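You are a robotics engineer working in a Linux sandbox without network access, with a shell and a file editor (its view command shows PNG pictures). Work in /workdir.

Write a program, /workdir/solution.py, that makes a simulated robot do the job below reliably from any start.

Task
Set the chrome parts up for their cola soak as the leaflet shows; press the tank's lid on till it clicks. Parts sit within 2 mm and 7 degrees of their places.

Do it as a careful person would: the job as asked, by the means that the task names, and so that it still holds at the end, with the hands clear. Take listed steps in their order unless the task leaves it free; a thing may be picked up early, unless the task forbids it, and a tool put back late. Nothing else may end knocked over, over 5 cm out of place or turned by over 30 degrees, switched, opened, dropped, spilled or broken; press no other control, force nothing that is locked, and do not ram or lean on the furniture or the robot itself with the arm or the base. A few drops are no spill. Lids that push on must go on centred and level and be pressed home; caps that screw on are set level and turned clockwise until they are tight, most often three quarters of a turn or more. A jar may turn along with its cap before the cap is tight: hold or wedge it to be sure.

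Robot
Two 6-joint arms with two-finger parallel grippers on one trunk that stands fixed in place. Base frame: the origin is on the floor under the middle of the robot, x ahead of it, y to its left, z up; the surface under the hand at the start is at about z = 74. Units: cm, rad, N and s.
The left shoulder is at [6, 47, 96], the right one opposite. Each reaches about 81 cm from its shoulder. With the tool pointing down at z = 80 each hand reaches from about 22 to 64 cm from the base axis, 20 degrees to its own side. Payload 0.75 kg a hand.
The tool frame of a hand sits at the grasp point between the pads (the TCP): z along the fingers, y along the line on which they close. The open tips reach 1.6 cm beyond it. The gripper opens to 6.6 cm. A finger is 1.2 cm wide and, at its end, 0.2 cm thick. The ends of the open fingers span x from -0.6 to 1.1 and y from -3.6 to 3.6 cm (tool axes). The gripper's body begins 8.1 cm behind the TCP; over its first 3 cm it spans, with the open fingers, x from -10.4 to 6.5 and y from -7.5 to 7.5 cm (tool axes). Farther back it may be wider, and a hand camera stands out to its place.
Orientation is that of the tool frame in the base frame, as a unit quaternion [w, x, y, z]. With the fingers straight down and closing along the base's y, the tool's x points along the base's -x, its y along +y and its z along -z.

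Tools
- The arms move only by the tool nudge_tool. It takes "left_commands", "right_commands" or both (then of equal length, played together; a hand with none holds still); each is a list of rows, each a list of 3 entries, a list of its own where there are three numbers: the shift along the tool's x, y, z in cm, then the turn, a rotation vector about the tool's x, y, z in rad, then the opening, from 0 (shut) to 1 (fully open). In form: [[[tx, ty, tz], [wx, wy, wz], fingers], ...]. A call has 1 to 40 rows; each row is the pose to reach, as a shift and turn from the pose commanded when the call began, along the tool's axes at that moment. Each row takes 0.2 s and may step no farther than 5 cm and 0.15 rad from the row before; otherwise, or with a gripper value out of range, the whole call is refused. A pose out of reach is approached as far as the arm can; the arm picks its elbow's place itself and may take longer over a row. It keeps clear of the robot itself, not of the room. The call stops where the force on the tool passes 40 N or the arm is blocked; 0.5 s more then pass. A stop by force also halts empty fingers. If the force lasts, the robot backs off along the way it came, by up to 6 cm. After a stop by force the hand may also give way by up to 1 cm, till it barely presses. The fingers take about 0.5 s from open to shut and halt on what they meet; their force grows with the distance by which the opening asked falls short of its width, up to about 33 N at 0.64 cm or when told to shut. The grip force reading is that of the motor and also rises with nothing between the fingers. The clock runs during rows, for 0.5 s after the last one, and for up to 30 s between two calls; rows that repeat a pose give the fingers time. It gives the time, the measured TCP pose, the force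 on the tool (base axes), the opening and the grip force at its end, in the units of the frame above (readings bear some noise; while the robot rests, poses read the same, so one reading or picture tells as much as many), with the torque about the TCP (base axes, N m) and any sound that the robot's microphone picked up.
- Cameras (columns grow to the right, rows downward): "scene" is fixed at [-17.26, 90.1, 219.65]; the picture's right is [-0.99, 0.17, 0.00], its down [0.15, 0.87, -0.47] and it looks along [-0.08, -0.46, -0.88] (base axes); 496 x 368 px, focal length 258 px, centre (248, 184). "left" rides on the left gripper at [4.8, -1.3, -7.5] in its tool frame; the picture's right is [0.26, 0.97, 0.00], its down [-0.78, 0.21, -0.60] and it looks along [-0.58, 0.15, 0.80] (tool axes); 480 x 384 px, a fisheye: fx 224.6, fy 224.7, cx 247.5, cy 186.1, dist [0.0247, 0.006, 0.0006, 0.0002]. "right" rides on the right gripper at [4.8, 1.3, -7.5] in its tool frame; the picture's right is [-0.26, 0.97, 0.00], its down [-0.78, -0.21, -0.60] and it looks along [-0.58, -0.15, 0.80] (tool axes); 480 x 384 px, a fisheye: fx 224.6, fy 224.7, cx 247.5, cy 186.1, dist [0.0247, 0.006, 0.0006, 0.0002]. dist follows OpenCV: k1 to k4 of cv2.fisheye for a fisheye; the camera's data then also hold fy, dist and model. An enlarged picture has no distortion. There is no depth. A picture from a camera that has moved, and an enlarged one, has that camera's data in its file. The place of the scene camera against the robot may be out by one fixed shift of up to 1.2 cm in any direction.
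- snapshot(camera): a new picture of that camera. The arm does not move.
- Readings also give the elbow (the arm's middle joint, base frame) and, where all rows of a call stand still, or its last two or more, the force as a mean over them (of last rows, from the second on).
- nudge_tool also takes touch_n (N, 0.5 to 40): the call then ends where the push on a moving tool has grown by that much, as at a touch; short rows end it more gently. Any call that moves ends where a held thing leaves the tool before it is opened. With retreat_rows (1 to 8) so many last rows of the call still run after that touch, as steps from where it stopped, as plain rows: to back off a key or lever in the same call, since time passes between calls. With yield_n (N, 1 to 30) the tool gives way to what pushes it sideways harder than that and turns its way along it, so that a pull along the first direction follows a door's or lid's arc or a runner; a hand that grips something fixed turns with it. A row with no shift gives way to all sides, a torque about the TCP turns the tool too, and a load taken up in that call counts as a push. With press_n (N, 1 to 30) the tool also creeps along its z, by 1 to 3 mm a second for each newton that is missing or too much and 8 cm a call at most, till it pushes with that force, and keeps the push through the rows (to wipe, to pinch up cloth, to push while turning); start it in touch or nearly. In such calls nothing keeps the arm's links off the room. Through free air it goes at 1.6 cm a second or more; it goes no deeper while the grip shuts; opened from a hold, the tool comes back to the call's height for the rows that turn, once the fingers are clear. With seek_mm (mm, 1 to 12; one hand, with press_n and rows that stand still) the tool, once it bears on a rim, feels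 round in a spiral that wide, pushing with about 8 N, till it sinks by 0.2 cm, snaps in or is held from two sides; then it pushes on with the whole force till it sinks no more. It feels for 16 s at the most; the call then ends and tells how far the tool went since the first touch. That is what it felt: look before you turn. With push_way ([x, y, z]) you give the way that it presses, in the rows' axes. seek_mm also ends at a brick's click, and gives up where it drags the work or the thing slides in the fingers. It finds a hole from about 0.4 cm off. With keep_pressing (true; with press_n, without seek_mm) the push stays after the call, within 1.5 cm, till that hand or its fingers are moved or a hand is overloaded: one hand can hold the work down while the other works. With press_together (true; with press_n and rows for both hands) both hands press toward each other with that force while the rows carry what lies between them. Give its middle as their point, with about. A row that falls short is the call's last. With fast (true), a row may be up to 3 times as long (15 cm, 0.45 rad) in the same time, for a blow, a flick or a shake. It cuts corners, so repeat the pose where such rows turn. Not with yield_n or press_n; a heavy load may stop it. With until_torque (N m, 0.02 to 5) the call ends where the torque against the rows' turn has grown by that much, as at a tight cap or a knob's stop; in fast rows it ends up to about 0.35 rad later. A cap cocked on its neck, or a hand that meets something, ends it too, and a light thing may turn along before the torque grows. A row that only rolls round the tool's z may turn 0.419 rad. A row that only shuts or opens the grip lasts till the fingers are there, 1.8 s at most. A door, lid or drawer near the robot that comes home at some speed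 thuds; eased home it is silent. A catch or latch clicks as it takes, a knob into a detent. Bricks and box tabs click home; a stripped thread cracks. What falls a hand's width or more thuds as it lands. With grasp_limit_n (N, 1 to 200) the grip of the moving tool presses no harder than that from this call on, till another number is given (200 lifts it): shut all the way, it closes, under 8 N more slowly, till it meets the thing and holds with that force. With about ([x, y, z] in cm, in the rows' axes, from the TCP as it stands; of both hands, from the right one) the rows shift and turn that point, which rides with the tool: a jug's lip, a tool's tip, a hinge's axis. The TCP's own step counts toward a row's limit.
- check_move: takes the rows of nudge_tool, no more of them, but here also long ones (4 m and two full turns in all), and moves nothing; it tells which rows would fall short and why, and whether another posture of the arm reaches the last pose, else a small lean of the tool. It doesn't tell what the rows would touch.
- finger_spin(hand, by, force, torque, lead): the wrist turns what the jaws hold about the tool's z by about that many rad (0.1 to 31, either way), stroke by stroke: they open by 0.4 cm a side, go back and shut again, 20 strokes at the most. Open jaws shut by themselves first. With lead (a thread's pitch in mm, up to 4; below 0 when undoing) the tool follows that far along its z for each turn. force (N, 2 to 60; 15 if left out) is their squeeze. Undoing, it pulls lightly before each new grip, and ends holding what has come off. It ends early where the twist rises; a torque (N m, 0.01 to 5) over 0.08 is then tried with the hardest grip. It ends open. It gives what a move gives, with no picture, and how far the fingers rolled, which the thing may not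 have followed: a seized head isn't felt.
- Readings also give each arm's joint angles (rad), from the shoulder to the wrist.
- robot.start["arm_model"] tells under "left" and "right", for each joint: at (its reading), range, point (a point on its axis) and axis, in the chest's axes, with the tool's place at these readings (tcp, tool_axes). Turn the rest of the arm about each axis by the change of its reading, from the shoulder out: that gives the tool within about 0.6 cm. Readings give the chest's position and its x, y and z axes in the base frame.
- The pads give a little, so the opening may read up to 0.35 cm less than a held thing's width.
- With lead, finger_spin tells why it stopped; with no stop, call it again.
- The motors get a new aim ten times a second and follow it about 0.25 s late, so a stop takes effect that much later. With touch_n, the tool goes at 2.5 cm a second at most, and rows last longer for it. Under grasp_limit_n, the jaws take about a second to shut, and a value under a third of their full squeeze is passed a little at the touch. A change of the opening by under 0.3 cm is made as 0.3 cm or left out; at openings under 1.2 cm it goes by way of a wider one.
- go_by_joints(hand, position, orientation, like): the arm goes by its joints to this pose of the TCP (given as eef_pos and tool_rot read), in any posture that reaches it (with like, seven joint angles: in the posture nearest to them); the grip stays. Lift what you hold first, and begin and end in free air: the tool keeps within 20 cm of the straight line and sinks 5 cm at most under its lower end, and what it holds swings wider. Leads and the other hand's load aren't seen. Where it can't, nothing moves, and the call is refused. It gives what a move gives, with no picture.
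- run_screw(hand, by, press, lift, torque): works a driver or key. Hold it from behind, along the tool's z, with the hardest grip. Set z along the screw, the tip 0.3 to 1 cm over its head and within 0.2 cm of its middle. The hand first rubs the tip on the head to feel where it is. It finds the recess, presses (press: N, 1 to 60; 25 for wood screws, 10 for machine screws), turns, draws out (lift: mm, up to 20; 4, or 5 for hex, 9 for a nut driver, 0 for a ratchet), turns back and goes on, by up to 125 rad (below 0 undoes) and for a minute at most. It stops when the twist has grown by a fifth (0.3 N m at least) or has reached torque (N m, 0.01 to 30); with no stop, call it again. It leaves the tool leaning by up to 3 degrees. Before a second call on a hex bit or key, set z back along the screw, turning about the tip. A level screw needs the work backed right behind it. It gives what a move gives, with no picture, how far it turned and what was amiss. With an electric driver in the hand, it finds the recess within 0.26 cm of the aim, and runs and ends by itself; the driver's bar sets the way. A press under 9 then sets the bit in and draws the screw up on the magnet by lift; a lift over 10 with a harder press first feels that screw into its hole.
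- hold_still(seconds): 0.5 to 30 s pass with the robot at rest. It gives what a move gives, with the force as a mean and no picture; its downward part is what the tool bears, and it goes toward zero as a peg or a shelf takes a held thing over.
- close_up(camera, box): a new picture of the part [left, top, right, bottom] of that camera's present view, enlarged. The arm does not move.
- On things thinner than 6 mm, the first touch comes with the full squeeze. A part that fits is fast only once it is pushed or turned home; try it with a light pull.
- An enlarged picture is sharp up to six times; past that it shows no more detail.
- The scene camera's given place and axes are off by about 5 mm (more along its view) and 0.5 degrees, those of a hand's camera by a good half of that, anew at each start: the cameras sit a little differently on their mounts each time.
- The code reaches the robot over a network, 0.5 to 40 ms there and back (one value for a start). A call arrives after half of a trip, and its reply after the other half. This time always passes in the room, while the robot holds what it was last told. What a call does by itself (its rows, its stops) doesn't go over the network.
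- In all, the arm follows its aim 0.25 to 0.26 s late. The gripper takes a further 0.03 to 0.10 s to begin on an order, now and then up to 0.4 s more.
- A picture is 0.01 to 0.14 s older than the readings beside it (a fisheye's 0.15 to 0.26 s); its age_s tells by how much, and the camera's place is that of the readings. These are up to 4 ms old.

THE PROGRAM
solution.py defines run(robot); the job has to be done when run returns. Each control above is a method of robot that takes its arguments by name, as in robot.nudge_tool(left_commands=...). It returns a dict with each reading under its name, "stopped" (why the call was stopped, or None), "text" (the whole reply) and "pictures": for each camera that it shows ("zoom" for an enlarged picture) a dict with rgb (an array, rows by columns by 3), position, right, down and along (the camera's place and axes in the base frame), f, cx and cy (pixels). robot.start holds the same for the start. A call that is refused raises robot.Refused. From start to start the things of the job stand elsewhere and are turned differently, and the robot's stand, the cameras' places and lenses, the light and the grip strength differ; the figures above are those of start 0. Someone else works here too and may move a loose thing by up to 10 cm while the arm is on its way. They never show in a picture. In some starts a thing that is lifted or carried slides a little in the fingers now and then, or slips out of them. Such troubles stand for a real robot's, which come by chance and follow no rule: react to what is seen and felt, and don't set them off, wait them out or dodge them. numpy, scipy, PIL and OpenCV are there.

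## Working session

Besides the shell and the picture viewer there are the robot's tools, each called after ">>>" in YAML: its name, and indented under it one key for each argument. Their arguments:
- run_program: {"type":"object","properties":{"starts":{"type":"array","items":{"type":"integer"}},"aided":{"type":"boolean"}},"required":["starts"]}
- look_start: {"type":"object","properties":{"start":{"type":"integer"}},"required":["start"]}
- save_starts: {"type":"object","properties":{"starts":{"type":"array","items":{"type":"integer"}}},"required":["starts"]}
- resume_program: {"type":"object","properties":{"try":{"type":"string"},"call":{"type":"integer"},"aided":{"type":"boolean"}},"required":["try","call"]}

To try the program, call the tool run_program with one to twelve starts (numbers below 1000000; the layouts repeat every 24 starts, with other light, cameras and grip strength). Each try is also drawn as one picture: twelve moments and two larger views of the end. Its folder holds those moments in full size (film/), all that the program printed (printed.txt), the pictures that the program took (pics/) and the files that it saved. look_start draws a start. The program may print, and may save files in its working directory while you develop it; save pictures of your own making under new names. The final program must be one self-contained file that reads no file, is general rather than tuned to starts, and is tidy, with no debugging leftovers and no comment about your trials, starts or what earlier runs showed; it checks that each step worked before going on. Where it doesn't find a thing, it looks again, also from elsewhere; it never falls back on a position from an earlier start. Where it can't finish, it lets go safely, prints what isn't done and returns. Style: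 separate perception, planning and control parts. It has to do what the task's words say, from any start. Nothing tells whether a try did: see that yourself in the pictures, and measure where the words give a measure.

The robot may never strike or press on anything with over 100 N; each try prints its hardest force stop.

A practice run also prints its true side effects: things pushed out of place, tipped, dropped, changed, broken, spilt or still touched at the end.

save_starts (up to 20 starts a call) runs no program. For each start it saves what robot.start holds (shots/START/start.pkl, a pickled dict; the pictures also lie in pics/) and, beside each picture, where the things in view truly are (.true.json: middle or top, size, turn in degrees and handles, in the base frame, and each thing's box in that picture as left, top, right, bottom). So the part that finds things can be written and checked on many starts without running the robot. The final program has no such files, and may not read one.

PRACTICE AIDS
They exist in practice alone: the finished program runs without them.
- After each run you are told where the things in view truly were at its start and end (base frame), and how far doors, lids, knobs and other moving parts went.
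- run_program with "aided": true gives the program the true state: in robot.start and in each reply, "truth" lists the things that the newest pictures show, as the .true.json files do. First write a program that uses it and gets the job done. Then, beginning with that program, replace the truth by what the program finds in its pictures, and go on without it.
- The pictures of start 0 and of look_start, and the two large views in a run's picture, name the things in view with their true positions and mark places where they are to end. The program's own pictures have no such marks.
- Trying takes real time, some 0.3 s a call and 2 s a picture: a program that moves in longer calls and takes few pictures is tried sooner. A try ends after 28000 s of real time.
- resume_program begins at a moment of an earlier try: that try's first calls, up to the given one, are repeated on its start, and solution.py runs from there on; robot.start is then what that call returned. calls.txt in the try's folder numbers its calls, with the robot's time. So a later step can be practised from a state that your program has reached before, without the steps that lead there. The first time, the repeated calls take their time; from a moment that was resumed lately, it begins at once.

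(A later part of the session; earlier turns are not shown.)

```bash
cd /workdir; cat src/00* src/10* src/20* src/25* 2>/dev/null
```

```text
"""Sets chrome parts up for a cola soak: rack into the tank, rims, grille and bumper onto the
rack, lid pressed on, funnel into the lid.

Lengths are in cm and angles in rad. Poses are 4 x 4 matrices in the world frame, which is tied to
the grid printed on the project board and lies close to the robot's base frame.
"""
import itertools

import cv2
import numpy as np
from scipy import ndimage
from scipy.optimize import linprog
from scipy.spatial import ConvexHull
from scipy.spatial.transform import Rotation

# ======================================================================================
# Geometry
# ======================================================================================

UP = np.array([0.0, 0.0, 1.0])
DEG = np.pi / 180


def rot_x(a):
    c, s = np.cos(a), np.sin(a)
    return np.array([[1, 0, 0], [0, c, -s], [0, s, c]])


def rot_y(a):
    c, s = np.cos(a), np.sin(a)
    return np.array([[c, 0, s], [0, 1, 0], [-s, 0, c]])


def rot_z(a):
    c, s = np.cos(a), np.sin(a)
    return np.array([[c, -s, 0], [s, c, 0], [0, 0, 1]])


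def rot_exp(vector):
    return cv2.Rodrigues(np.asarray(vector, float))[0]


def rot_log(matrix):
    return Rotation.from_matrix(matrix).as_rotvec()


def pose(position=(0, 0, 0), rotation=None):
    T = np.eye(4)
    T[:3, 3] = position
    if rotation is not None:
        T[:3, :3] = rotation
    return T


def inv(T):
    return pose(-T[:3, :3].T @ T[:3, 3], T[:3, :3].T)


def apply(T, points):
    return np.asarray(points, float) @ T[:3, :3].T + T[:3, 3]


def shifted(T, shift):
    """One pose, or many, shifted in world axes."""
    return T + pose(shift) - np.eye(4)


def raised(T, height):
    return shifted(T, height * UP)


def moved(T, step):
    """T shifted by step[:3] and turned about its own origin by step[3:], both in world axes."""
    return pose(T[:3, 3] + step[:3], rot_exp(step[3:]) @ T[:3, :3])


def difference(A, B):
    """The step for which moved(B, step) is A."""
    return np.r_[A[:3, 3] - B[:3, 3], rot_log(A[:3, :3] @ B[:3, :3].T)]


def levelled(T, z):
    return pose((T[0, 3], T[1, 3], z), rot_z(yaw_of(T)))


def unit(v):
    return v / (np.linalg.norm(v, axis=-1, keepdims=True) + 1e-12)


def wrap(a, period=2 * np.pi):
    return (a + period / 2) % period - period / 2


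def yaw_of(T):
    return np.arctan2(T[1, 0], T[0, 0])


def tilt_of(T):
    return np.arccos(np.clip(T[2, 2], -1, 1))


class Trouble(Exception):
    """A step did not work out; the text says what was seen or felt. lost is a thing that is not where it was."""

    def __init__(self, text, lost=None):
        super().__init__(text)
        self.lost = lost


# ======================================================================================
# The shapes of the things. Each frame has its origin under the middle and x along the length.
# ======================================================================================

BOARD_Z = 74.6
TABLE_Z = 74.0
GRID_PITCH = 2.0
FULL_OPENING = 6.6


def outline(half_x, half_y, radius, z, at=(0, 0)):
    """The corners of a level rectangle with rounded corners."""
    steps = 0 if radius == 0 else 3 if radius < 0.55 else 5 if radius < 1.2 else 8
    corners = []
    for k, (sx, sy) in enumerate(((1, 1), (-1, 1), (-1, -1), (1, -1))):
        for a in (k + np.linspace(0, 1, steps + 1)) * np.pi / 2:
            corners.append([at[0] + sx * (half_x - radius) + radius * np.cos(a),
                            at[1] + sy * (half_y - radius) + radius * np.sin(a), z])
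    return np.array(corners)


def circle(radius, z, at=(0, 0)):
    return outline(radius, radius, radius, z, at)


def block(half_x, half_y, radius, low, high, at=(0, 0)):
    return np.vstack([outline(half_x, half_y, radius, z, at) for z in (low, high)])


def turned(*profile, at=(0, 0)):
    return np.vstack([circle(radius, z, at) for radius, z in profile])


def mirrored(points, *axes):
    points = np.array(points, float)
    for axis in axes:
        points = np.vstack([points, points * np.where(np.arange(3) == axis, -1, 1)])
    return points


class Shape:
    """Convex solids and lines drawn on them, as points along all edges that a picture may show.

    Each line is a closed loop of points with the normal of the face that it lies on, or None."""

    def __init__(self, solids, lines=(), spacing=0.3, contrast=0.15):
        self.contrast = contrast
        self.planes, edges, faces, rng = [], [], [np.zeros((0, 6))], np.random.default_rng(0)
        for corners in solids:
            hull = ConvexHull(corners)
            normals = hull.equations[:, :3]
            self.planes.append(np.unique(hull.equations.round(5), axis=0))
            a, b, c = corners[hull.simplices.T]
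            areas = np.linalg.norm(np.cross(b - a, c - a), axis=1)
            facets = rng.choice(len(areas), 150, p=areas / areas.sum())
            mixes = rng.dirichlet((2, 2, 2), (150, 1))
            faces.append(np.c_[(mixes @ corners[hull.simplices[facets]])[:, 0], normals[facets]])
            for a, neighbours in enumerate(hull.neighbors):
                for k, b in enumerate(neighbours):
                    if a < b and normals[a] @ normals[b] < 0.9999:
                        ends = corners[np.delete(hull.simplices[a], k)]
                        edges.append((*ends, normals[a], normals[b], normals[a] @ normals[b] < 0.8))
        for loop, normal in lines:
            sides = (UP, -UP) if normal is None else (normal, normal)
            edges += [(a, b, *sides, True) for a, b in zip(loop, np.roll(loop, -1, 0))][:1 if len(loop) == 2 else None]
        rows = []
        for a, b, first, second, sharp in edges:
            length = np.linalg.norm(b - a)
            count = max(1, round(length / spacing))
            rows += [np.r_[a + (b - a) * (k + 0.5) / count, unit(b - a), first, second, sharp, length / count]
                     for k in range(count) if length > 1e-3]
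        rows = np.array(rows)
        self.points, self.tangents, self.first, self.second = np.split(rows[:, :12], 4, 1)
        self.sharp, self.lengths = rows[:, 12] > 0, rows[:, 13]
        self.face_points, self.face_normals = np.split(np.vstack(faces), 2, 1)
        self.corners = np.vstack(list(solids) + [loop for loop, _ in lines])
        self.probes = np.vstack([self.points] + [corners.mean(0) for corners in solids])
        self.middle = (self.corners.max(0) + self.corners.min(0)) / 2
        self.radius = np.linalg.norm(self.corners - self.middle, axis=1).max()

    def hides(self, points, eye, margin=-0.03):
        """Which points lie behind the solids as seen from the eye, all in the shape's frame."""
        hidden = np.zeros(len(points), bool)
        for planes in self.planes:
            start = points @ planes[:, :3].T + planes[:, 3] - margin
            slope = (eye - points) @ planes[:, :3].T
            t = -start / np.where(abs(slope) < 1e-9, 1e-9, slope)
            hidden |= np.where(slope < -1e-9, t, 0).max(1) < np.where(slope < -1e-9, 1, t).min(1).clip(None, 1)
        return hidden

    def distance(self, points):
        """A lower bound of each point's distance from the solids; below zero inside them."""
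        return np.min([(points @ planes[:, :3].T + planes[:, 3]).max(1) for planes in self.planes], 0)

    def visible(self, eye):
        """Indices of the points on creases and silhouettes that the eye sees."""
        first, second = (((eye - self.points) * normal).sum(1) > 0 for normal in (self.first, self.second))
        index = np.nonzero((first != second) | (first & self.sharp))[0]
        return index[~self.hides(self.points[index], eye)]


PLATE_TOP, SLOT_TOP, PEG_TOP = 0.4, 1.03, 1.8
SLOT_DEPTH, SPOUT = SLOT_TOP - PLATE_TOP, 1.8
TANK_FLOOR, TANK_TOP, LID_SEAT, NECK_TOP = 0.5, 6.2, 5.4, 2.8
PEGS = [(-4.7, 0), (4.7, 0)]
GRILLE_SLOT, BUMPER_SLOT = (0, 3.6), (0, -3.6)

RACK = Shape([block(7.5, 5.5, 0.75, 0, PLATE_TOP),
              mirrored([(1.2, 0.5, PLATE_TOP), (1.2, 0.5, 4.1), (1.05, 0.5, 4.45), (0.7, 0.5, 4.6)], 0, 1),
              block(4.14, 0.95, 0, PLATE_TOP, SLOT_TOP, GRILLE_SLOT),
              block(5.94, 1.04, 0, PLATE_TOP, SLOT_TOP, BUMPER_SLOT)]
             + [turned((0.3, PLATE_TOP), (0.3, 1.6), (0.19, PEG_TOP), at=peg) for peg in PEGS],
             [(outline(3.88, 0.68, 0, SLOT_TOP, GRILLE_SLOT), UP), (outline(5.68, 0.78, 0, SLOT_TOP, BUMPER_SLOT), UP)]
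             + [(outline(0.2, 0.7, 0, PLATE_TOP, (x, y)), UP) for x in (-6.6, -2.4, 2.4, 6.6) for y in (-1.7, 1.7)])
RIM = Shape([turned((1.8, 0), (1.8, 1.8))], [(circle(radius, 1.8), UP) for radius in (1.615, 0.33)])
GRILLE = Shape([block(3.77, 0.58, 0, 0, 2.94)])
BUMPER = Shape([mirrored([(5.58, 0.67, 0), (5.58, 0.67, 1.25), (5.58, 0.385, 1.9)], 0, 1)]
               + [mirrored([(0.37, 0.69, 1.0), (0.37, 0.69, 2.44), (0.2, 0.51, 2.62)], 0, 1) + [x, 0, 0]
                  for x in (-2.7, 2.7)])
LID = Shape([block(8.55, 6.55, 0.45, 0, 1.12), turned((1.5, 1.12), (1.5, 2.78))],
            [(outline(7.42, 5.42, 0, 1.12), UP), (circle(0.78, 2.78), UP)], spacing=0.4)
LID_FRAME = Shape([block(8.55, 0.56, 0, 0, 1.12, (0, y)) for y in (-5.99, 5.99)] + [turned((1.5, 1.12), (1.5, 2.78))]
                  + [block(0.56, 6.55, 0, 0, 1.12, (x, 0)) for x in (-7.99, 7.99)])
FUNNEL = Shape([turned((0.97, 2.1), (2.7, 4.0), (2.7, 5.1)), turned((0.97, 1.7), (0.97, 2.1)),
                turned((0.49, 0), (0.65, 1.7))], [(circle(2.54, 5.1), UP)])
STAND = Shape([turned((2.4, 0), (2.4, 2.0))], [(circle(0.75, 2.0), UP)])
TANK = Shape([], [(outline(8.18, 6.18, 0.8, 6.18), None), (outline(7.86, 5.86, 0.55, 6.18), None)],
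             spacing=0.4, contrast=0.06)
TANK_WALLS = Shape([block(8.2, 0.16, 0, 0, TANK_TOP, (0, y)) for y in (-6.03, 6.03)]
                   + [block(0.16, 6.2, 0, 0, TANK_TOP, (x, 0)) for x in (-8.03, 8.03)])

# The hand, in the tool frame. A finger's frame is shifted outward by half of the opening.
FINGERTIP = np.array([(-0.2, 0, 1.6), (0.8, 0, 1.6), (-0.2, 0.03, 1.6), (0.8, 0.03, 1.6),
                      (-1.87, 0.48, -3), (2.14, 0.48, -3), (-1.87, 1.61, -3), (1.88, 1.61, -3)])
OPEN_TIPS = Shape([(FINGERTIP + [0, 3.35, 0]) * [1, side, 1] for side in (1, -1)], contrast=0.3)
FINGER = Shape([np.vstack([FINGERTIP, [(x, 1.9, -3) for x in (-1.87, 1.88)], [(0.3, 0.15, 1.6)]]),
                np.vstack([block(2.0, 0.7, 0, -3, -3, (0.1, 1.2)), block(2.9, 1.0, 0, -8, -4.8, (0.05, 1.7))])],
               spacing=0.5)
WRIST = Shape([block(2.3, 7.5, 0, -10, -7.5), block(4.2, 2.4, 0, -13.5, -9, (-6.4, 0)),
               block(2.2, 2.7, 0, -10, -7.1, (4.5, 0)), block(3.6, 3.6, 0, -23, -10)], spacing=1.5)


def hand_parts(tool, gap):
    """The hand's shapes with their poses; the second finger is the mirror image of the first."""
    return [(FINGER, tool @ pose((0, side * gap / 2, 0), np.diag([1, side, 1]))) for side in (1, -1)] + [(WRIST, tool)]


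def resting(shape, rotation):
    """The pose in which a shape, turned so, stands on z = 0 with its middle over the origin."""
    return pose(-np.r_[(rotation @ shape.middle)[:2], (shape.corners @ rotation[2]).min()], rotation)


def gap_between(first, A, second, B):
    """About how far two shapes at the poses A and B are apart; below zero where they overlap."""
    apart = np.linalg.norm(apply(A, first.middle) - apply(B, second.middle)) - first.radius - second.radius
    if apart > 3:
        return apart
    return min(second.distance(apply(inv(B) @ A, first.probes)).min(),
               first.distance(apply(inv(A) @ B, second.probes)).min())


# ======================================================================================
# The kinds of things: how they look, how they may lie and where they may be gripped
# ======================================================================================

PINCH = np.array([0.3, 0, 1.2])  # the spot between the fingertips, in the tool frame
X, Y = np.eye(3)[:2]
TILTS = (-45, -36, -28, -20, -13, -6, 0, 6, 13, 20, 28, 36, 45)
ALL_ROUND = TILTS + tuple(range(55, 310, 14))


class Grip:
    """The tool's pose in a thing's frame, and the thing's width there."""

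    def __init__(self, T, width, cost=0.0):
        self.T, self.width, self.cost = T, width, cost


def pinches(point, closing, approach, width, tilts=TILTS, cost=0.0):
    """The grips at a point with the hand either way round, and tilted about the line on which it closes."""
    frames = [np.stack([np.cross(y, approach), y, approach], 1) @ rot_y(tilt * DEG)
              for y in (closing, -closing) for tilt in tilts]
    return [Grip(pose(point - R @ PINCH, R), width, cost) for R in frames]


class Kind:
    """A kind of thing. It looks the same after a turn by period about its z; rests are the ways it may lie."""

    def __init__(self, name, shape, colour, period, grips=(), rests=(), body=None):
        self.name, self.shape, self.colour, self.period, self.grips = name, shape, colour, period, list(grips)
        self.body = body or shape
        self.rests = [np.eye(3)] + list(rests)
        self.turns = np.array([pose(rotation=rot_z(a)) for a in np.arange(0, 6.28, period or 15 * DEG)])

    def rest_at(self, T):
        return min(self.rests, key=lambda rest: abs(rest[2, 2] - T[2, 2]))


ON_SIDE, UPSIDE_DOWN = rot_x(90 * DEG), rot_x(180 * DEG)

tank_kind = Kind('tank', TANK, 'glass', np.pi, body=TANK_WALLS,
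                 grips=[grip for x in (-5, 0, 5) for grip in pinches((x, -6.02, 4.8), Y, -UP, 0.33, cost=abs(x) / 20)]
                 + [grip for x in (-8.02, 8.02) for y in (-3, 0) for grip in pinches((x, y, 4.8), X, -UP, 0.33, cost=0.4)])
rack_kind = Kind('rack', RACK, 'yellow', 2 * np.pi,
                 pinches((0, 0, 3.3), Y, -UP, 1.0) + pinches((0, 0, 3.3), X, -UP, 2.4, cost=2))
lid_kind = Kind('lid', LID, 'blue', np.pi,
                [grip for a in np.arange(0, 180, 15) for grip in pinches((0, 0, 1.95), rot_z(a * DEG) @ Y, -UP, 3.0)])
stand_kind = Kind('funnel stand', STAND, 'wood', 0)
funnel_kind = Kind('funnel', FUNNEL, 'red', 0, pinches((0, 0, 4.45), Y, -UP, 5.4, ALL_ROUND),
                   [rot_y(63 * DEG), UPSIDE_DOWN])
rim_kind = Kind('rim', RIM, 'grey', 0, pinches((0, 0, 1.05), Y, -UP, 3.6, ALL_ROUND), [rot_y(90 * DEG), UPSIDE_DOWN])
grille_kind = Kind('grille', GRILLE, 'grey', np.pi, rests=[ON_SIDE],
                   grips=pinches((0, 0, 2.3), Y, -UP, 1.2)
                   + [grip for x in (-2.8, 2.8) for grip in pinches((x, 0.1, 1.5), UP, -Y, 3.0)])
bumper_kind = Kind('bumper', BUMPER, 'grey', np.pi, rests=[ON_SIDE],
                   grips=[grip for x in (-2.7, 2.7) for grip in pinches((x, 0, 1.95), Y, -UP, 1.4)]
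                   + [grip for x in (-4.6, 4.6) for grip in pinches((x, 0.05, 0.95), UP, -Y, 1.9)])
SLOTTED = (grille_kind, bumper_kind)


class Seat:
    """A part's place on its host, and how deep it sinks in there.

    A part in a slot goes in leaning about its inner edge, which keeps the fingers off the tank's wall."""

    def __init__(self, name, kind, host_kind, position, depth, lean=0, half_width=0.0):
        self.name, self.kind, self.host_kind, self.local, self.depth = name, kind, host_kind, pose(position), depth
        self.host_in_tank = raised(np.eye(4), {rack_kind: TANK_FLOOR, lid_kind: LID_SEAT}.get(host_kind, 0))
        edge = pose((0, -np.sign(position[1]) * half_width, 0))
        self.lean = edge @ pose(rotation=rot_x(np.sign(position[1]) * lean * DEG)) @ inv(edge)

    def poses(self, host):
        return host @ self.local @ self.lean @ self.kind.turns


SEATS = [Seat('the rack into the tank', rack_kind, tank_kind, (0, 0, TANK_FLOOR), 0.1),
         Seat('a rim onto the left peg', rim_kind, rack_kind, (*PEGS[0], PLATE_TOP), PEG_TOP - PLATE_TOP),
         Seat('a rim onto the right peg', rim_kind, rack_kind, (*PEGS[1], PLATE_TOP), PEG_TOP - PLATE_TOP),
         Seat('the grille into the short slot', grille_kind, rack_kind, (*GRILLE_SLOT, PLATE_TOP), SLOT_DEPTH, 5, 0.6),
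         Seat('the bumper into the long slot', bumper_kind, rack_kind, (*BUMPER_SLOT, PLATE_TOP), SLOT_DEPTH, 6, 0.7),
         Seat('the lid onto the tank', lid_kind, tank_kind, (0, 0, LID_SEAT), TANK_TOP - LID_SEAT),
         Seat("the funnel into the lid's neck", funnel_kind, lid_kind, (0, 0, NECK_TOP - SPOUT), SPOUT)]
STAND_SEAT = Seat('the funnel into its stand', funnel_kind, stand_kind, (0, 0, 2.0 - SPOUT), SPOUT)


class Thing:
    """A thing in the room. It stands by itself, or rides with its carrier: another thing or a hand."""

    def __init__(self, kind, T):
        self.kind, self.carrier, self.local = kind, None, T
        self.seat = self.width = None

    @property
    def T(self):
        return self.local if self.carrier is None else self.carrier.T @ self.local

    @T.setter
    def T(self, T):
        self.local = T if self.carrier is None else inv(self.carrier.T) @ T

    def ride(self, carrier):
        T = self.T
        self.carrier = carrier
        self.T = T

    @property
    def loose(self):
        return self.seat not in SEATS

    def rides(self, carrier):
        return self.carrier is carrier or (isinstance(self.carrier, Thing) and self.carrier.rides(carrier))

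    @property
    def middle(self):
        return apply(self.T, self.kind.body.middle)
```

```bash
cd /workdir; cat src/30* src/35* src/40* src/45*
```

```text
# ======================================================================================
# Perception: pictures and the board's grid
# ======================================================================================

class View:
    """One picture with its camera model. T is the camera's pose (x right, y down, z ahead)."""

    def __init__(self, picture, T):
        self.rgb = picture['rgb']
        self.T = T
        self.f = np.array([picture['f'], picture.get('fy', picture['f'])], float)
        self.centre = np.array([picture['cx'], picture['cy']], float) - 0.5
        self.dist = np.array(picture['dist']) if picture.get('model') == 'fisheye' else None
        self.blockers = []
        self.heed = np.ones(self.rgb.shape[:2], np.float32)
        self.features = None

    def _stretch(self, angle):
        k, a = self.dist, angle * angle
        return 1 + a * (k[0] + a * (k[1] + a * (k[2] + a * k[3])))

    def pixels(self, d):
        """Pixels of points given in the camera's frame."""
        if self.dist is None:
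            return self.centre + self.f * d[..., :2] / np.maximum(d[..., 2:], 1e-3)
        radius = np.hypot(d[..., 0], d[..., 1]) + 1e-12
        angle = np.arctan2(radius, d[..., 2])
        return self.centre + self.f * d[..., :2] * (angle * self._stretch(angle) / radius)[..., None]

    def project(self, points):
        return self.pixels(apply(inv(self.T), points))

    def rays(self, uv):
        """Unit rays through pixels, in the camera's frame."""
        m = (np.asarray(uv, float) - self.centre) / self.f
        if self.dist is None:
            return unit(np.concatenate([m, np.ones_like(m[..., :1])], -1))
        radius = np.linalg.norm(m, axis=-1) + 1e-12
        angle = radius
        for _ in range(6):
            angle = radius / self._stretch(angle)
        return np.concatenate([m * (np.sin(angle) / radius)[..., None], np.cos(angle)[..., None]], -1)

    def on_plane(self, uv, z):
        d = self.rays(uv) @ self.T[:3, :3].T
        return self.T[:3, 3] + d * ((z - self.T[2, 3]) / np.minimum(d[..., 2], -1e-3))[..., None]


def grid_strokes(view):
    """Points on thin bright lines over green: their rays, the planes through the lines, their strength."""
    image = view.rgb.astype(np.float32)
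    soft = cv2.GaussianBlur(image, (0, 0), 2)
    green = (soft[..., 1] > 1.25 * soft[..., 0] + 3) & (soft[..., 1] > 1.05 * soft[..., 2]) & (soft[..., 1] > 18)
    green = cv2.erode(green.astype(np.uint8), np.ones((7, 7), np.uint8)) > 0
    light = cv2.GaussianBlur(np.log(image.sum(2) + 20), (0, 0), 1)
    green &= light - cv2.erode(light, np.ones((11, 11), np.uint8)) < 0.5  # sharp edges have a halo like a line
    gy, gx = np.gradient(light)
    (gxy, gxx), gyy = np.gradient(gx), np.gradient(gy, axis=0)
    a, b = (cv2.GaussianBlur(g, (0, 0), 1.3) for g in ((gxx - gyy) / 2, gxy))
    angle = 0.5 * np.arctan2(-b, -a)
    nx, ny = np.cos(angle), np.sin(angle)
    bend = gxx * nx * nx + 2 * gxy * nx * ny + gyy * ny * ny
    t = -(gx * nx + gy * ny) / np.minimum(bend, -1e-6)
    keep = green & (bend < -0.006) & (np.hypot(a, b) > 0.0025) & (abs(t * nx) < 0.55) & (abs(t * ny) < 0.55)
    row, col = np.nonzero(keep)
    uv = np.stack([col + (t * nx)[keep], row + (t * ny)[keep]], 1)
    rays = view.rays(uv)
    planes = unit(np.cross(rays, view.rays(uv + np.stack([-ny[keep], nx[keep]], 1))))
    steep = rays @ view.T[2, :3] < -0.4
    return rays[steep], planes[steep], -bend[keep][steep]


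def fit_grid(view, origin, rough):
    """The camera's pose as the board's grid shows it, with its information matrix, or None.

    origin is a crossing of two heavy lines. With rough, view.T may be several degrees and cm out."""
    rays, planes, strength = grid_strokes(view)
    if len(rays) < 150:
        return None
    R, p = view.T[:3, :3], view.T[:3, 3] - [origin[0], origin[1], BOARD_Z]
    for scale in (0.15, 0.1, 0.08, 0.06, 0.05, 0.05) if rough else (0.05,):
        normals = planes @ R.T
        along = (abs(normals[:, 1]) < abs(normals[:, 0])).astype(int)
        error = normals[np.arange(len(along)), along]
        if rough:
            J, w = np.cross(normals, np.eye(3)[along]), 1 / (1 + (error / scale) ** 2) ** 2
            R = rot_exp(-np.linalg.solve(J.T @ (J * w[:, None]) + 0.5 * np.eye(3), J.T @ (w * error))) @ R
    keep = abs(error) < 0.15
    if keep.sum() < 100:
        return None
    rays, axis, strength = rays[keep], 1 - along[keep], strength[keep]
    index = np.arange(len(rays))

    d = rays @ R.T
    slope, w = -d[index, axis] / d[:, 2], d[:, 2] ** 4
    heights = p[2] + np.arange(-1, 1.01, 0.025) * (2.5 if rough else 0.7)
    waves = np.stack([np.exp(2j * np.pi * (np.outer(heights, slope[axis == k]) + p[k]) / GRID_PITCH) @ w[axis == k]
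                      for k in (0, 1)], 1)
    best = abs(waves).sum(1).argmax()
    p = np.r_[p[:2] - np.angle(waves[best]) * GRID_PITCH / (2 * np.pi), heights[best]]

    for scale in (4, 3, 2, 1.5, 1, 0.7, 0.5, 0.5):
        d = rays @ R.T
        reach = -p[2] / np.minimum(d[:, 2], -0.1)
        spot = (p + d * reach[:, None])[index, axis]
        G = np.eye(3)[axis]
        G[:, 2] = d[index, axis] * reach / p[2]
        per_cm = view.f[0] / reach / np.linalg.norm(G, axis=1)
        J = np.hstack([G, np.cross(d * reach[:, None], G)]) * per_cm[:, None]
        error = wrap(spot, GRID_PITCH) * per_cm
        w = np.minimum(1, per_cm / 8) ** 2 / (1 + (error / scale) ** 2) ** 2
        info = J.T @ (J * w[:, None])
        step = -np.linalg.solve(info + np.diag([10, 10, 10, 2e4, 2e4, 2e4]), J.T @ (w * error))
        p, R = p + step[:3], rot_exp(step[3:]) @ R
    good = abs(error) < 1
    if good.mean() < 0.62 or min((good & (axis == k)).sum() for k in (0, 1)) < 50:
        return None

    for k in (0, 1) if rough else ():
        clear = good & (axis == k) & (per_cm > 5)
        line = np.round(spot[clear] / GRID_PITCH).astype(int) % 5
        weight = (strength / np.minimum(per_cm, 12))[clear]
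        heavy = np.array([np.median(weight[line == n]) if (line == n).sum() > 10 else 0 for n in range(5)])
        if heavy.min() == 0 or heavy.max() < 1.2 * np.sort(heavy)[-2]:
            return None
        p[k] -= GRID_PITCH * ((heavy.argmax() + 2) % 5 - 2)
    return pose(p + [origin[0], origin[1], BOARD_Z], R), info


# ======================================================================================
# Perception: fitting a shape to the edges in pictures
# ======================================================================================

def edge_features(view):
    """Brightness and two colour differences on a log scale, slightly blurred."""
    if view.features is None:
        r, g, b = np.moveaxis(np.log(view.rgb.astype(np.float32) + 14), 2, 0)
        view.features = cv2.GaussianBlur(np.dstack([(r + g + b) * 0.3, r - g, (b - g) * 0.7]), (0, 0), 0.8)
    return view.features


def sample(image, uv):
    uv = uv.astype(np.float32)
    flat = uv.reshape(len(uv), -1, 2)
    values = cv2.remap(image, flat[..., 0], flat[..., 1], cv2.INTER_LINEAR, borderMode=cv2.BORDER_REPLICATE)
    return values.reshape(uv.shape[:-1] + image.shape[2:])


def in_sight(view, points, blockers=()):
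    """Which world points are in the picture and behind neither the fingers nor the blockers."""
    local = apply(inv(view.T), points)
    uv = view.pixels(local)
    seen = ((uv > 3) & (uv < np.array(view.rgb.shape[1::-1]) - 4)).all(1) & (unit(local)[:, 2] > 0.5)
    for shape, T, margin in view.blockers + list(blockers):
        back = inv(T)
        seen[seen] = ~shape.hides(apply(back, points[seen]), apply(back, view.T[:3, 3]), margin)
    return seen


class Edges:
    """The picture edges that lie near a shape's visible edge points, as distances in cm across them."""

    PEAKS = 5

    def __init__(self, shape, T, views, spread, blockers):
        parts = [self._gather(shape, T, view, spread, blockers) for view in views]
        parts = [part for part in parts if part is not None]
        if not parts:
            raise Trouble('out of sight')
        self.J, self.offsets, self.strengths, self.lengths, self.grain, self.index = map(np.concatenate, zip(*parts))
        self.weights = self.lengths / 1.5

    def _gather(self, shape, T, view, spread, blockers):
        index = shape.visible(apply(inv(T), view.T[:3, 3]))
        index = index[in_sight(view, apply(T, shape.points[index]), blockers)]
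        if len(index) < 5:
            return None
        points, tangents = apply(T, shape.points[index]), shape.tangents[index] @ T[:3, :3].T
        across = np.cross(tangents, unit(points - view.T[:3, 3]))
        shortening = np.linalg.norm(across, axis=1)
        across = unit(across)
        J = np.hstack([across, np.cross(points - T[:3, 3], across)])
        uv = view.project(points)
        along = unit(view.project(points + 0.01 * tangents) - uv)
        normal = along[:, ::-1] * [1, -1]
        scale = ((view.project(points + 0.01 * across) - uv) * normal).sum(1) / 0.01
        normal, scale = normal * np.sign(scale)[:, None], abs(scale) + 1e-3
        reach = 2.8 * np.sqrt(((J @ spread) ** 2).sum(1)) * scale + 0.1 * scale + 2.5
        steps = np.arange(-np.ceil(min(reach.max(), 70)) - 2, np.ceil(min(reach.max(), 70)) + 2.1, 0.5)
        sideways = np.array([-1, 0, 1])[:, None] * np.clip(0.1 * scale, 1.2, 4)[:, None, None]
        spots = uv[:, None, None] + steps[:, None, None] * normal[:, None, None] + (sideways * along[:, None])[:, None]
        strips = sample(edge_features(view), spots)
        profile = strips.mean(2)
        rise = np.linalg.norm(profile[:, 4:] - profile[:, :-4], axis=2)
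        slant = np.linalg.norm(strips[:, 2:-2, 2] - strips[:, 2:-2, 0], axis=2)
        before, here, after = rise[:, :-2], rise[:, 1:-1], rise[:, 2:]
        where = steps[3:-3] + 0.25 * (before - after) / np.minimum(before - 2 * here + after, -1e-6)
        clean = np.maximum(here - 0.4 * slant[:, 1:-1], 0) * sample(view.heed, spots[:, 3:-3, 1])
        peak = (here > before) & (here >= after) & (abs(steps[3:-3]) < reach[:, None])
        strength = peak * clean ** 2 / (clean ** 2 + shape.contrast ** 2)
        best = np.argsort(-strength * np.exp(-(steps[3:-3] / reach[:, None]) ** 2), 1)[:, :self.PEAKS]
        return (J, np.take_along_axis(where, best, 1) / scale[:, None], np.take_along_axis(strength, best, 1),
                shape.lengths[index] * shortening, np.hypot(0.025, 0.45 / scale), index)

    def support(self, steps, blur):
        """For each step of the pose: how well each picture edge lies on its edge point."""
        miss = self.offsets - (steps @ self.J.T)[..., None]
        return self.strengths * np.exp(-0.5 * miss ** 2 / (self.grain ** 2 + blur ** 2)[:, None])

    def score(self, steps, blur):
        return self.support(steps, blur).max(-1) @ self.weights

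    def climb(self, z, spread, pull, blurs):
        """Improves a step, spread @ z, against a unit normal prior on z about pull."""
        A = self.J @ spread
        for blur in blurs:
            share = self.support(spread @ z, blur)
            share /= share.sum(1, keepdims=True) + 0.25
            weight = self.weights / (self.grain ** 2 + blur ** 2)
            info = A.T @ (A * (weight * share.sum(1))[:, None]) + np.eye(len(z))
            z = np.linalg.solve(info, A.T @ (weight * (share * self.offsets).sum(1)) + pull)
        return z, info


def spread_of(R, shifts, turns, about=(0, 0, 0)):
    """A pose's uncertainty as columns of steps: along and about the axes R, turning about an offset point."""
    S = np.kron(np.eye(2), R) * np.r_[np.broadcast_to(shifts, 3), np.broadcast_to(turns, 3) * DEG]
    S[:3] -= np.cross(S[3:].T, about).T
    return S


class Fit:
    """A fitted pose, the share of its visible edges that the pictures confirm, and its uncertainty."""

    def __init__(self, T, quality, seen, spread):
        self.T, self.quality, self.seen, self.spread = T, quality, seen, spread


def fit_shape(shape, guess, views, spread, blockers=(), starts=4):
    """The pose near the guess at which the shape's edges lie best on those of the pictures."""
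    rng = np.random.default_rng(0)
    edges = Edges(shape, guess, views, spread, blockers)
    size = np.sqrt(((edges.J @ spread) ** 2).sum(1).mean())
    tries = np.vstack([np.zeros(6), rng.normal(size=(400, 6)) * rng.uniform(0.5, 1.4, (400, 1))])
    scores = np.concatenate([edges.score(part @ spread.T, 0.25 * size) for part in np.array_split(tries, 8)])
    blurs = size * np.array([0.3, 0.25, 0.2, 0.15, 0.12, 0.09, 0.06, 0.04])
    climbed = [edges.climb(z, spread, np.zeros(6), blurs)[0] for z in tries[np.r_[0, np.argsort(-scores)[:4 * starts]]]]
    climbed.sort(key=lambda z: 0.25 * z @ z - edges.score(spread @ z, 0.02))
    distinct = []
    for z in climbed:
        if len(distinct) < starts and all(abs(edges.J @ spread @ (z - other)).max() > 0.08 for other in distinct):
            distinct.append(z)
    results = []
    for z in distinct:
        for blurs in ((0.08, 0.06, 0.05, 0.04, 0.03), (0.03, 0.02, 0.01, 0, 0)):
            edges = Edges(shape, moved(guess, spread @ z), views, spread * 0.02 / size, blockers)
            change, info = edges.climb(np.zeros(6), spread, -z, blurs)
            z = z + change
        quality = edges.score(spread @ change, 0.02) / edges.weights.sum()
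        fit = Fit(moved(guess, spread @ z), quality, edges.lengths.sum(), spread @ np.linalg.cholesky(np.linalg.inv(info)))
        results.append((quality - 0.25 * z @ z / max(edges.weights.sum(), 8), fit))
    return max(results, key=lambda result: result[0])[1]


# ======================================================================================
# Perception: finding things
# ======================================================================================

def colour_masks(rgb):
    """For each colour of the job, which pixels have it."""
    r, g, b = np.moveaxis(np.asarray(rgb, np.float32) + 4, -1, 0)
    green = (g > 1.22 * r) & (g > 1.03 * b)
    return dict(green=green, yellow=(r > 1.9 * b) & (g > 1.5 * b) & (r > 0.9 * g), red=(r > 1.7 * g) & (r > 1.7 * b),
                blue=(b > 1.15 * r) & (b > 1.1 * g), wood=(r > 1.05 * b) & (r > 0.97 * g) & (r < 1.7 * g),
                grey=~green & (np.maximum(r, g) < 1.45 * b) & (b < 1.45 * r), glass=g > 0.97 * r)


def sight_mask(view):
    """1 where a picture shows the room, 0 where it shows the hand or lies outside the lens's circle."""
    height, width = view.rgb.shape[:2]
    uv = np.dstack(np.meshgrid(np.arange(1.5, width, 4), np.arange(1.5, height, 4)))
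    seen = in_sight(view, apply(view.T, 30 * view.rays(uv.reshape(-1, 2)))).reshape(uv.shape[:2])
    return cv2.resize(cv2.erode(seen.astype(np.float32), np.ones((3, 3))), (width, height))


def edge_directions(view, mask, faint):
    """A picture's edges as the cosine and sine of twice their bearing in the world.

    Edges within the board's green count for little, unless faint edges are looked for."""
    features = edge_features(view)
    gx, gy = (cv2.Sobel(features, cv2.CV_32F, *order, scale=0.25) for order in ((1, 0), (0, 1)))
    a, b = (gx * gx - gy * gy).sum(2), 2 * (gx * gy).sum(2)
    rise = np.sqrt(np.hypot(a, b))
    row, col = np.nonzero(rise > 0.03)
    uv, angle = np.stack([col, row], 1), 0.5 * np.arctan2(b, a)[row, col]
    normal = np.stack([np.cos(angle), np.sin(angle)], 1)
    around = [ndimage.map_coordinates(rise, (uv + side * normal).T[::-1], order=1) for side in (1, -1)]
    peak = rise[row, col] >= np.maximum(*around)
    uv, normal, row, col = uv[peak], normal[peak], row[peak], col[peak]
    strength = view.heed[row, col] / (1 + ((0.07 if faint else 0.16) / rise[row, col]) ** 2)
    if not faint:
        green = colour_masks(cv2.blur(view.rgb, (2, 2)))['green'].astype(np.uint8)
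        strength *= 1 - 0.75 * cv2.erode(green, np.ones((5, 5), np.uint8))[row, col]
    plane = np.cross(view.rays(uv), view.rays(uv + normal[:, ::-1] * [1, -1])) @ view.T[:3, :3].T
    bearing = 2 * np.arctan2(plane[:, 0], -plane[:, 1])
    field = np.zeros(rise.shape + (2,), np.float32)
    field[row, col] = np.stack([np.cos(bearing), np.sin(bearing)], 1) * (strength * (mask[row, col] > 0.9))[:, None]
    blur = np.clip(0.17 * view.f[0] / (view.T[2, 3] - BOARD_Z), 1.5, 6)
    field = (cv2.GaussianBlur(field, (0, 0), blur) - cv2.GaussianBlur(field, (0, 0), 3.5 * blur)) * 3.2 * blur
    return field / np.maximum(1, np.linalg.norm(field, axis=2, keepdims=True))


class Overhead:
    """Several views merged as seen from above, at any height over the ground."""

    CELL = 0.25

    def __init__(self, views, board):
        self.views, self.masks = views, [sight_mask(view) for view in views]
        x, y = np.meshgrid(np.arange(20, board.near + 34, self.CELL),
                           np.arange(board.right - 3, board.left + 10, self.CELL), indexing='ij')
        self.spots = np.dstack([x, y, board.ground(x, y, 3)])
        self.edges = {faint: [edge_directions(view, mask, faint) for view, mask in zip(views, self.masks)]
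                      for faint in (False, True)}
        self.colours = [colour_masks(cv2.blur(view.rgb, (2, 2))) for view in views]
        self.layers = {}

    def merge(self, images, height):
        points = (self.spots + height * UP).astype(np.float32)
        total = 0
        for view, mask, image in zip(self.views, self.masks, images):
            rays = points - view.T[:3, 3].astype(np.float32)
            uv = view.pixels(rays @ view.T[:3, :3].astype(np.float32)).astype(np.float32)
            values = cv2.remap(np.dstack([np.atleast_3d(image) * mask[..., None], mask]), uv, None, cv2.INTER_LINEAR)
            total += values * np.clip(-unit(rays)[..., 2:] * 2.5 - 1.3, 0, 1)
        return total[..., :-1] / (total[..., -1:] + 0.25)

    def layer(self, level, faint):
        if (level, faint) not in self.layers:
            self.layers[level, faint] = self.merge(self.edges[faint], level * 0.5)
        return self.layers[level, faint]

    def coloured(self, colour, height):
        """The spots near which the colour shows at that height."""
        share = self.merge([masks[colour] for masks in self.colours], height)[..., 0]
        return ndimage.maximum_filter(ndimage.uniform_filter(share, 3), 11) > 0.3

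    def matches(self, kind, rest, free, count):
        """The best poses of a thing that rests in a given way, among the spots that are free."""
        shape, rest = kind.shape, resting(kind.body, rest)
        index = shape.visible(apply(inv(rest), [0.01, 0.02, 40]))
        points, tangents = apply(rest, shape.points[index]), shape.tangents[index] @ rest[:3, :3].T
        allowed = free & self.coloured(kind.colour, 0.8 * points[:, 2].max())
        if not allowed.any():
            return []
        weights = shape.lengths[index] * np.hypot(tangents[:, 0], tangents[:, 1])
        levels = np.round(points[:, 2] / 0.5).astype(int)
        radius = np.hypot(points[:, 0], points[:, 1]).max()
        half = int(radius / self.CELL) + 2
        window = tuple(slice(max(0, cells.min() - half), cells.max() + half) for cells in np.nonzero(allowed))
        period = kind.period if abs(rest[2, 2]) > 0.99 else 2 * np.pi
        yaws = np.linspace(0, period, int(period * radius / 0.4) + 1, endpoint=False)
        scores = np.zeros((len(yaws),) + allowed[window].shape, np.float32)
        for score, yaw in zip(scores, yaws):
            cells = np.round(points @ rot_z(yaw).T / self.CELL).astype(int) + half
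            bearing = 2 * (np.arctan2(tangents[:, 1], tangents[:, 0]) + yaw)
            for level in set(levels):
                layer = self.layer(level, kind.colour == 'glass')[window]
                for channel, part in enumerate((np.cos(bearing), np.sin(bearing))):
                    kernel = np.zeros((2 * half + 1,) * 2, np.float32)
                    np.add.at(kernel, (cells[:, 0], cells[:, 1]), part * weights * (levels == level) / weights.sum())
                    score += cv2.filter2D(layer[..., channel], -1, kernel, borderType=cv2.BORDER_CONSTANT)
        best = scores.max(0) * allowed[window]
        peaks = np.argwhere((best == ndimage.maximum_filter(best, 9)) & (best > 0.08))
        peaks = sorted(map(tuple, peaks), key=lambda cell: -best[cell])[:count]
        return [pose(self.spots[window][i, j], rot_z(yaws[scores[:, i, j].argmax()])) @ rest for i, j in peaks]


class Board:
    """The green board's near and side edges, found in the views, and the height of the ground."""

    def __init__(self, views, origin):
        self.origin = origin
        x, y = np.meshgrid(origin[0] + np.arange(21, 69, GRID_PITCH), origin[1] + np.arange(-59, 60, GRID_PITCH),
                           indexing='ij')
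        points = np.dstack([x, y, np.full(x.shape, BOARD_Z)]).reshape(-1, 3)
        votes = np.zeros(len(points))
        for view in views:
            seen = in_sight(view, points) & (unit(view.T[:3, 3] - points)[:, 2] > 0.5)
            green = colour_masks(sample(cv2.blur(view.rgb, (5, 5)), view.project(points[seen])[:, None])[:, 0])['green']
            votes[seen] += np.where(green, 1, -0.6)
        votes = np.sign(votes).reshape(x.shape)
        near = np.cumsum(votes[::-1, abs(y[0]) < 25].sum(1))[::-1].argmax()
        run = np.r_[0, np.cumsum(votes[near:].sum(0))]
        right, left = np.unravel_index(np.triu(run - run[:, None]).argmax(), (len(run),) * 2)
        self.near, self.right, self.left = x[near, 0] - 1, y[0, right] - 1, y[0, left - 1] + 1

    def mute(self, view):
        """Keeps the board's own edges in a picture from being taken for those of a thing."""
        corners = np.array([(70, self.left), (self.near, self.left), (self.near, self.right), (70, self.right)])
        border = np.vstack([np.linspace(a, b, 80) for a, b in zip(corners, corners[1:])])
        for z in (BOARD_Z, TABLE_Z):
            points = np.c_[border, np.full(len(border), z)]
            shown = apply(inv(view.T), points)[:, 2] > 2
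            widths = 2 + 0.08 * view.f[0] / np.linalg.norm(points - view.T[:3, 3], axis=1)
            uv = np.round(view.project(points)).astype(int).tolist()
            for k in np.nonzero(shown[1:] & shown[:-1])[0]:
                cv2.line(view.heed, uv[k], uv[k + 1], 0, int(widths[k]))

    def beyond(self, x, y):
        """How far a spot lies outside the board; below zero on it."""
        return np.maximum(self.near - x, np.maximum(y - self.left, self.right - y))

    def ground(self, x, y, ramp=1e-3):
        return BOARD_Z + (TABLE_Z - BOARD_Z) * np.clip(self.beyond(x, y) / ramp, 0, 1)

    def astride(self, shape, T):
        """Whether a shape lies across the board's edge, or nearly."""
        x, y, _ = apply(T, shape.corners).T
        return np.ptp(np.sign(self.beyond(x, y) + [[-0.8], [0.8]])) > 0

    def rested(self, shape, T):
        """T lowered and tilted till the shape rests on the ground, over the board's edge as the case may be."""
        points = apply(T, np.vstack([shape.corners, shape.points]))
        arms = points[:, :2] - apply(T, shape.middle)[:2]
        lifts = self.ground(points[:, 0], points[:, 1]) - points[:, 2]
        low = points[:, 2] < points[:, 2].min() + 0.7
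        arms, lifts = arms[low], lifts[low]
        if np.ptp(self.ground(points[low, 0], points[low, 1])) > 0.3:
            plane = linprog([1, 0, 0], -np.c_[np.ones(len(arms)), arms], -lifts,
                            bounds=[(None, None), (-0.35, 0.35), (-0.35, 0.35)]).x
            foot = np.r_[apply(T, shape.middle)[:2], points[:, 2].min()]
            return pose(foot + [0, 0, plane[0]], rot_exp([plane[2], -plane[1], 0])) @ shifted(T, -foot)
        return shifted(T, [0, 0, lifts.max()])


def ground_spread(board, kind, T, shift, turn):
    """How far a thing on the ground may be from T; across the board's edge its tilt is unsure as well."""
    rise, tilt = (0.15, min(6, 15 / kind.body.radius)) if board.astride(kind.body, T) else (0.03, 0.4)
    tilt = tilt if T[2, 2] > 0.9 else max(tilt, 4)
    return spread_of(np.eye(3), (shift, shift, rise), (tilt, tilt, turn), T[:3, :3] @ kind.body.middle)


def clearest_views(views, shape, T, count):
    """The views that show most of a shape at a pose."""
    points = apply(T, shape.points[::4])
    return sorted(views, key=lambda view: -in_sight(view, points).mean()
                  / np.linalg.norm(view.T[:3, 3] - points.mean(0)))[:count]


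def chrome_share(views, shape, T):
    """How much of a shape's top is without colour in the views, as chrome is that mirrors the ceiling."""
    points = apply(T, shape.face_points[shape.face_normals @ T[2, :3] > 0.85])
    colours = np.vstack([sample(view.rgb, view.project(points)[:, None])[in_sight(view, points), 0] for view in views])
    return colour_masks(colours)['grey'].sum() / max(len(colours), 1)


def free_spots(overhead, board, things):
    """Which spots of the work area are not covered by the things."""
    free = (overhead.spots[..., 0] < board.near + 30).astype(np.uint8)
    for thing in things:
        cells = (apply(thing.T, thing.kind.body.corners)[:, 1::-1] - overhead.spots[0, 0, 1::-1]) / Overhead.CELL
        cv2.fillConvexPoly(free, cv2.convexHull(np.round(cells).astype(np.int32)), 0)
    return free > 0


def fit_in_survey(views, board, kind, T):
    """Fits a thing that rests near T in the views that show it best."""
    views = clearest_views(views, kind.shape, T, 4)
    fit = fit_shape(kind.shape, T, views, ground_spread(board, kind, T, 0.2, 15 / kind.body.radius), starts=2)
    if kind.colour == 'grey':
        fit.quality *= min(1, chrome_share(views, kind.shape, fit.T) / 0.7)
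    return fit


def candidates(overhead, board, kind, known, refuted):
    """Fitted poses at which a thing of a kind may lie clear of the known things, the best first."""
    free, fits = free_spots(overhead, board, known), []
    refuted = [thing for thing in refuted if thing.kind is kind]
    for rest in kind.rests:
        for T in overhead.matches(kind, rest, free, len(refuted) + (5 if kind.colour == 'grey' else 2)):
            fit = fit_in_survey(overhead.views, board, kind, board.rested(kind.body, T))
            fit.quality *= 1 if rest[2, 2] > 0 else 0.75
            tried = any(np.linalg.norm(apply(fit.T, kind.body.middle) - thing.middle) < 0.6
                        and abs(fit.T[2, 2] - thing.T[2, 2]) < 0.5 for thing in refuted)
            clear = all(gap_between(kind.body, fit.T, thing.kind.body, thing.T) > -0.2 for thing in known)
            if fit.quality > 0.15 and clear and not tried:
                fits.append(fit)
    return sorted(fits, key=lambda fit: -fit.quality)[:6]


def detect(views, board, kinds, known, refuted=()):
    """The things of these kinds that the views show. Chrome parts look alike, so they are shared out together."""
    overhead, things = Overhead(views, board), []
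    chrome = [kind for kind in kinds if kind.colour == 'grey']
    for kind in kinds:
        for fit in candidates(overhead, board, kind, known + things, refuted)[:1] if kind not in chrome else ():
            things.append(Thing(kind, fit.T))
    found = {kind: candidates(overhead, board, kind, known + things, refuted) for kind in set(chrome)}
    clash = {(a, b) for (first, a), (second, b)
             in itertools.product([(kind, fit) for kind in found for fit in found[kind]], repeat=2)
             if a is b or gap_between(first.body, a.T, second.body, b.T) < -0.2}
    choices = itertools.product(*(found[kind] + [None] for kind in chrome))
    best = max((fits for fits in choices if clash.isdisjoint(itertools.combinations(fits, 2))),
               key=lambda fits: sum(fit.quality for fit in fits if fit))
    return things + [Thing(kind, fit.T) for kind, fit in zip(chrome, best) if fit]
```

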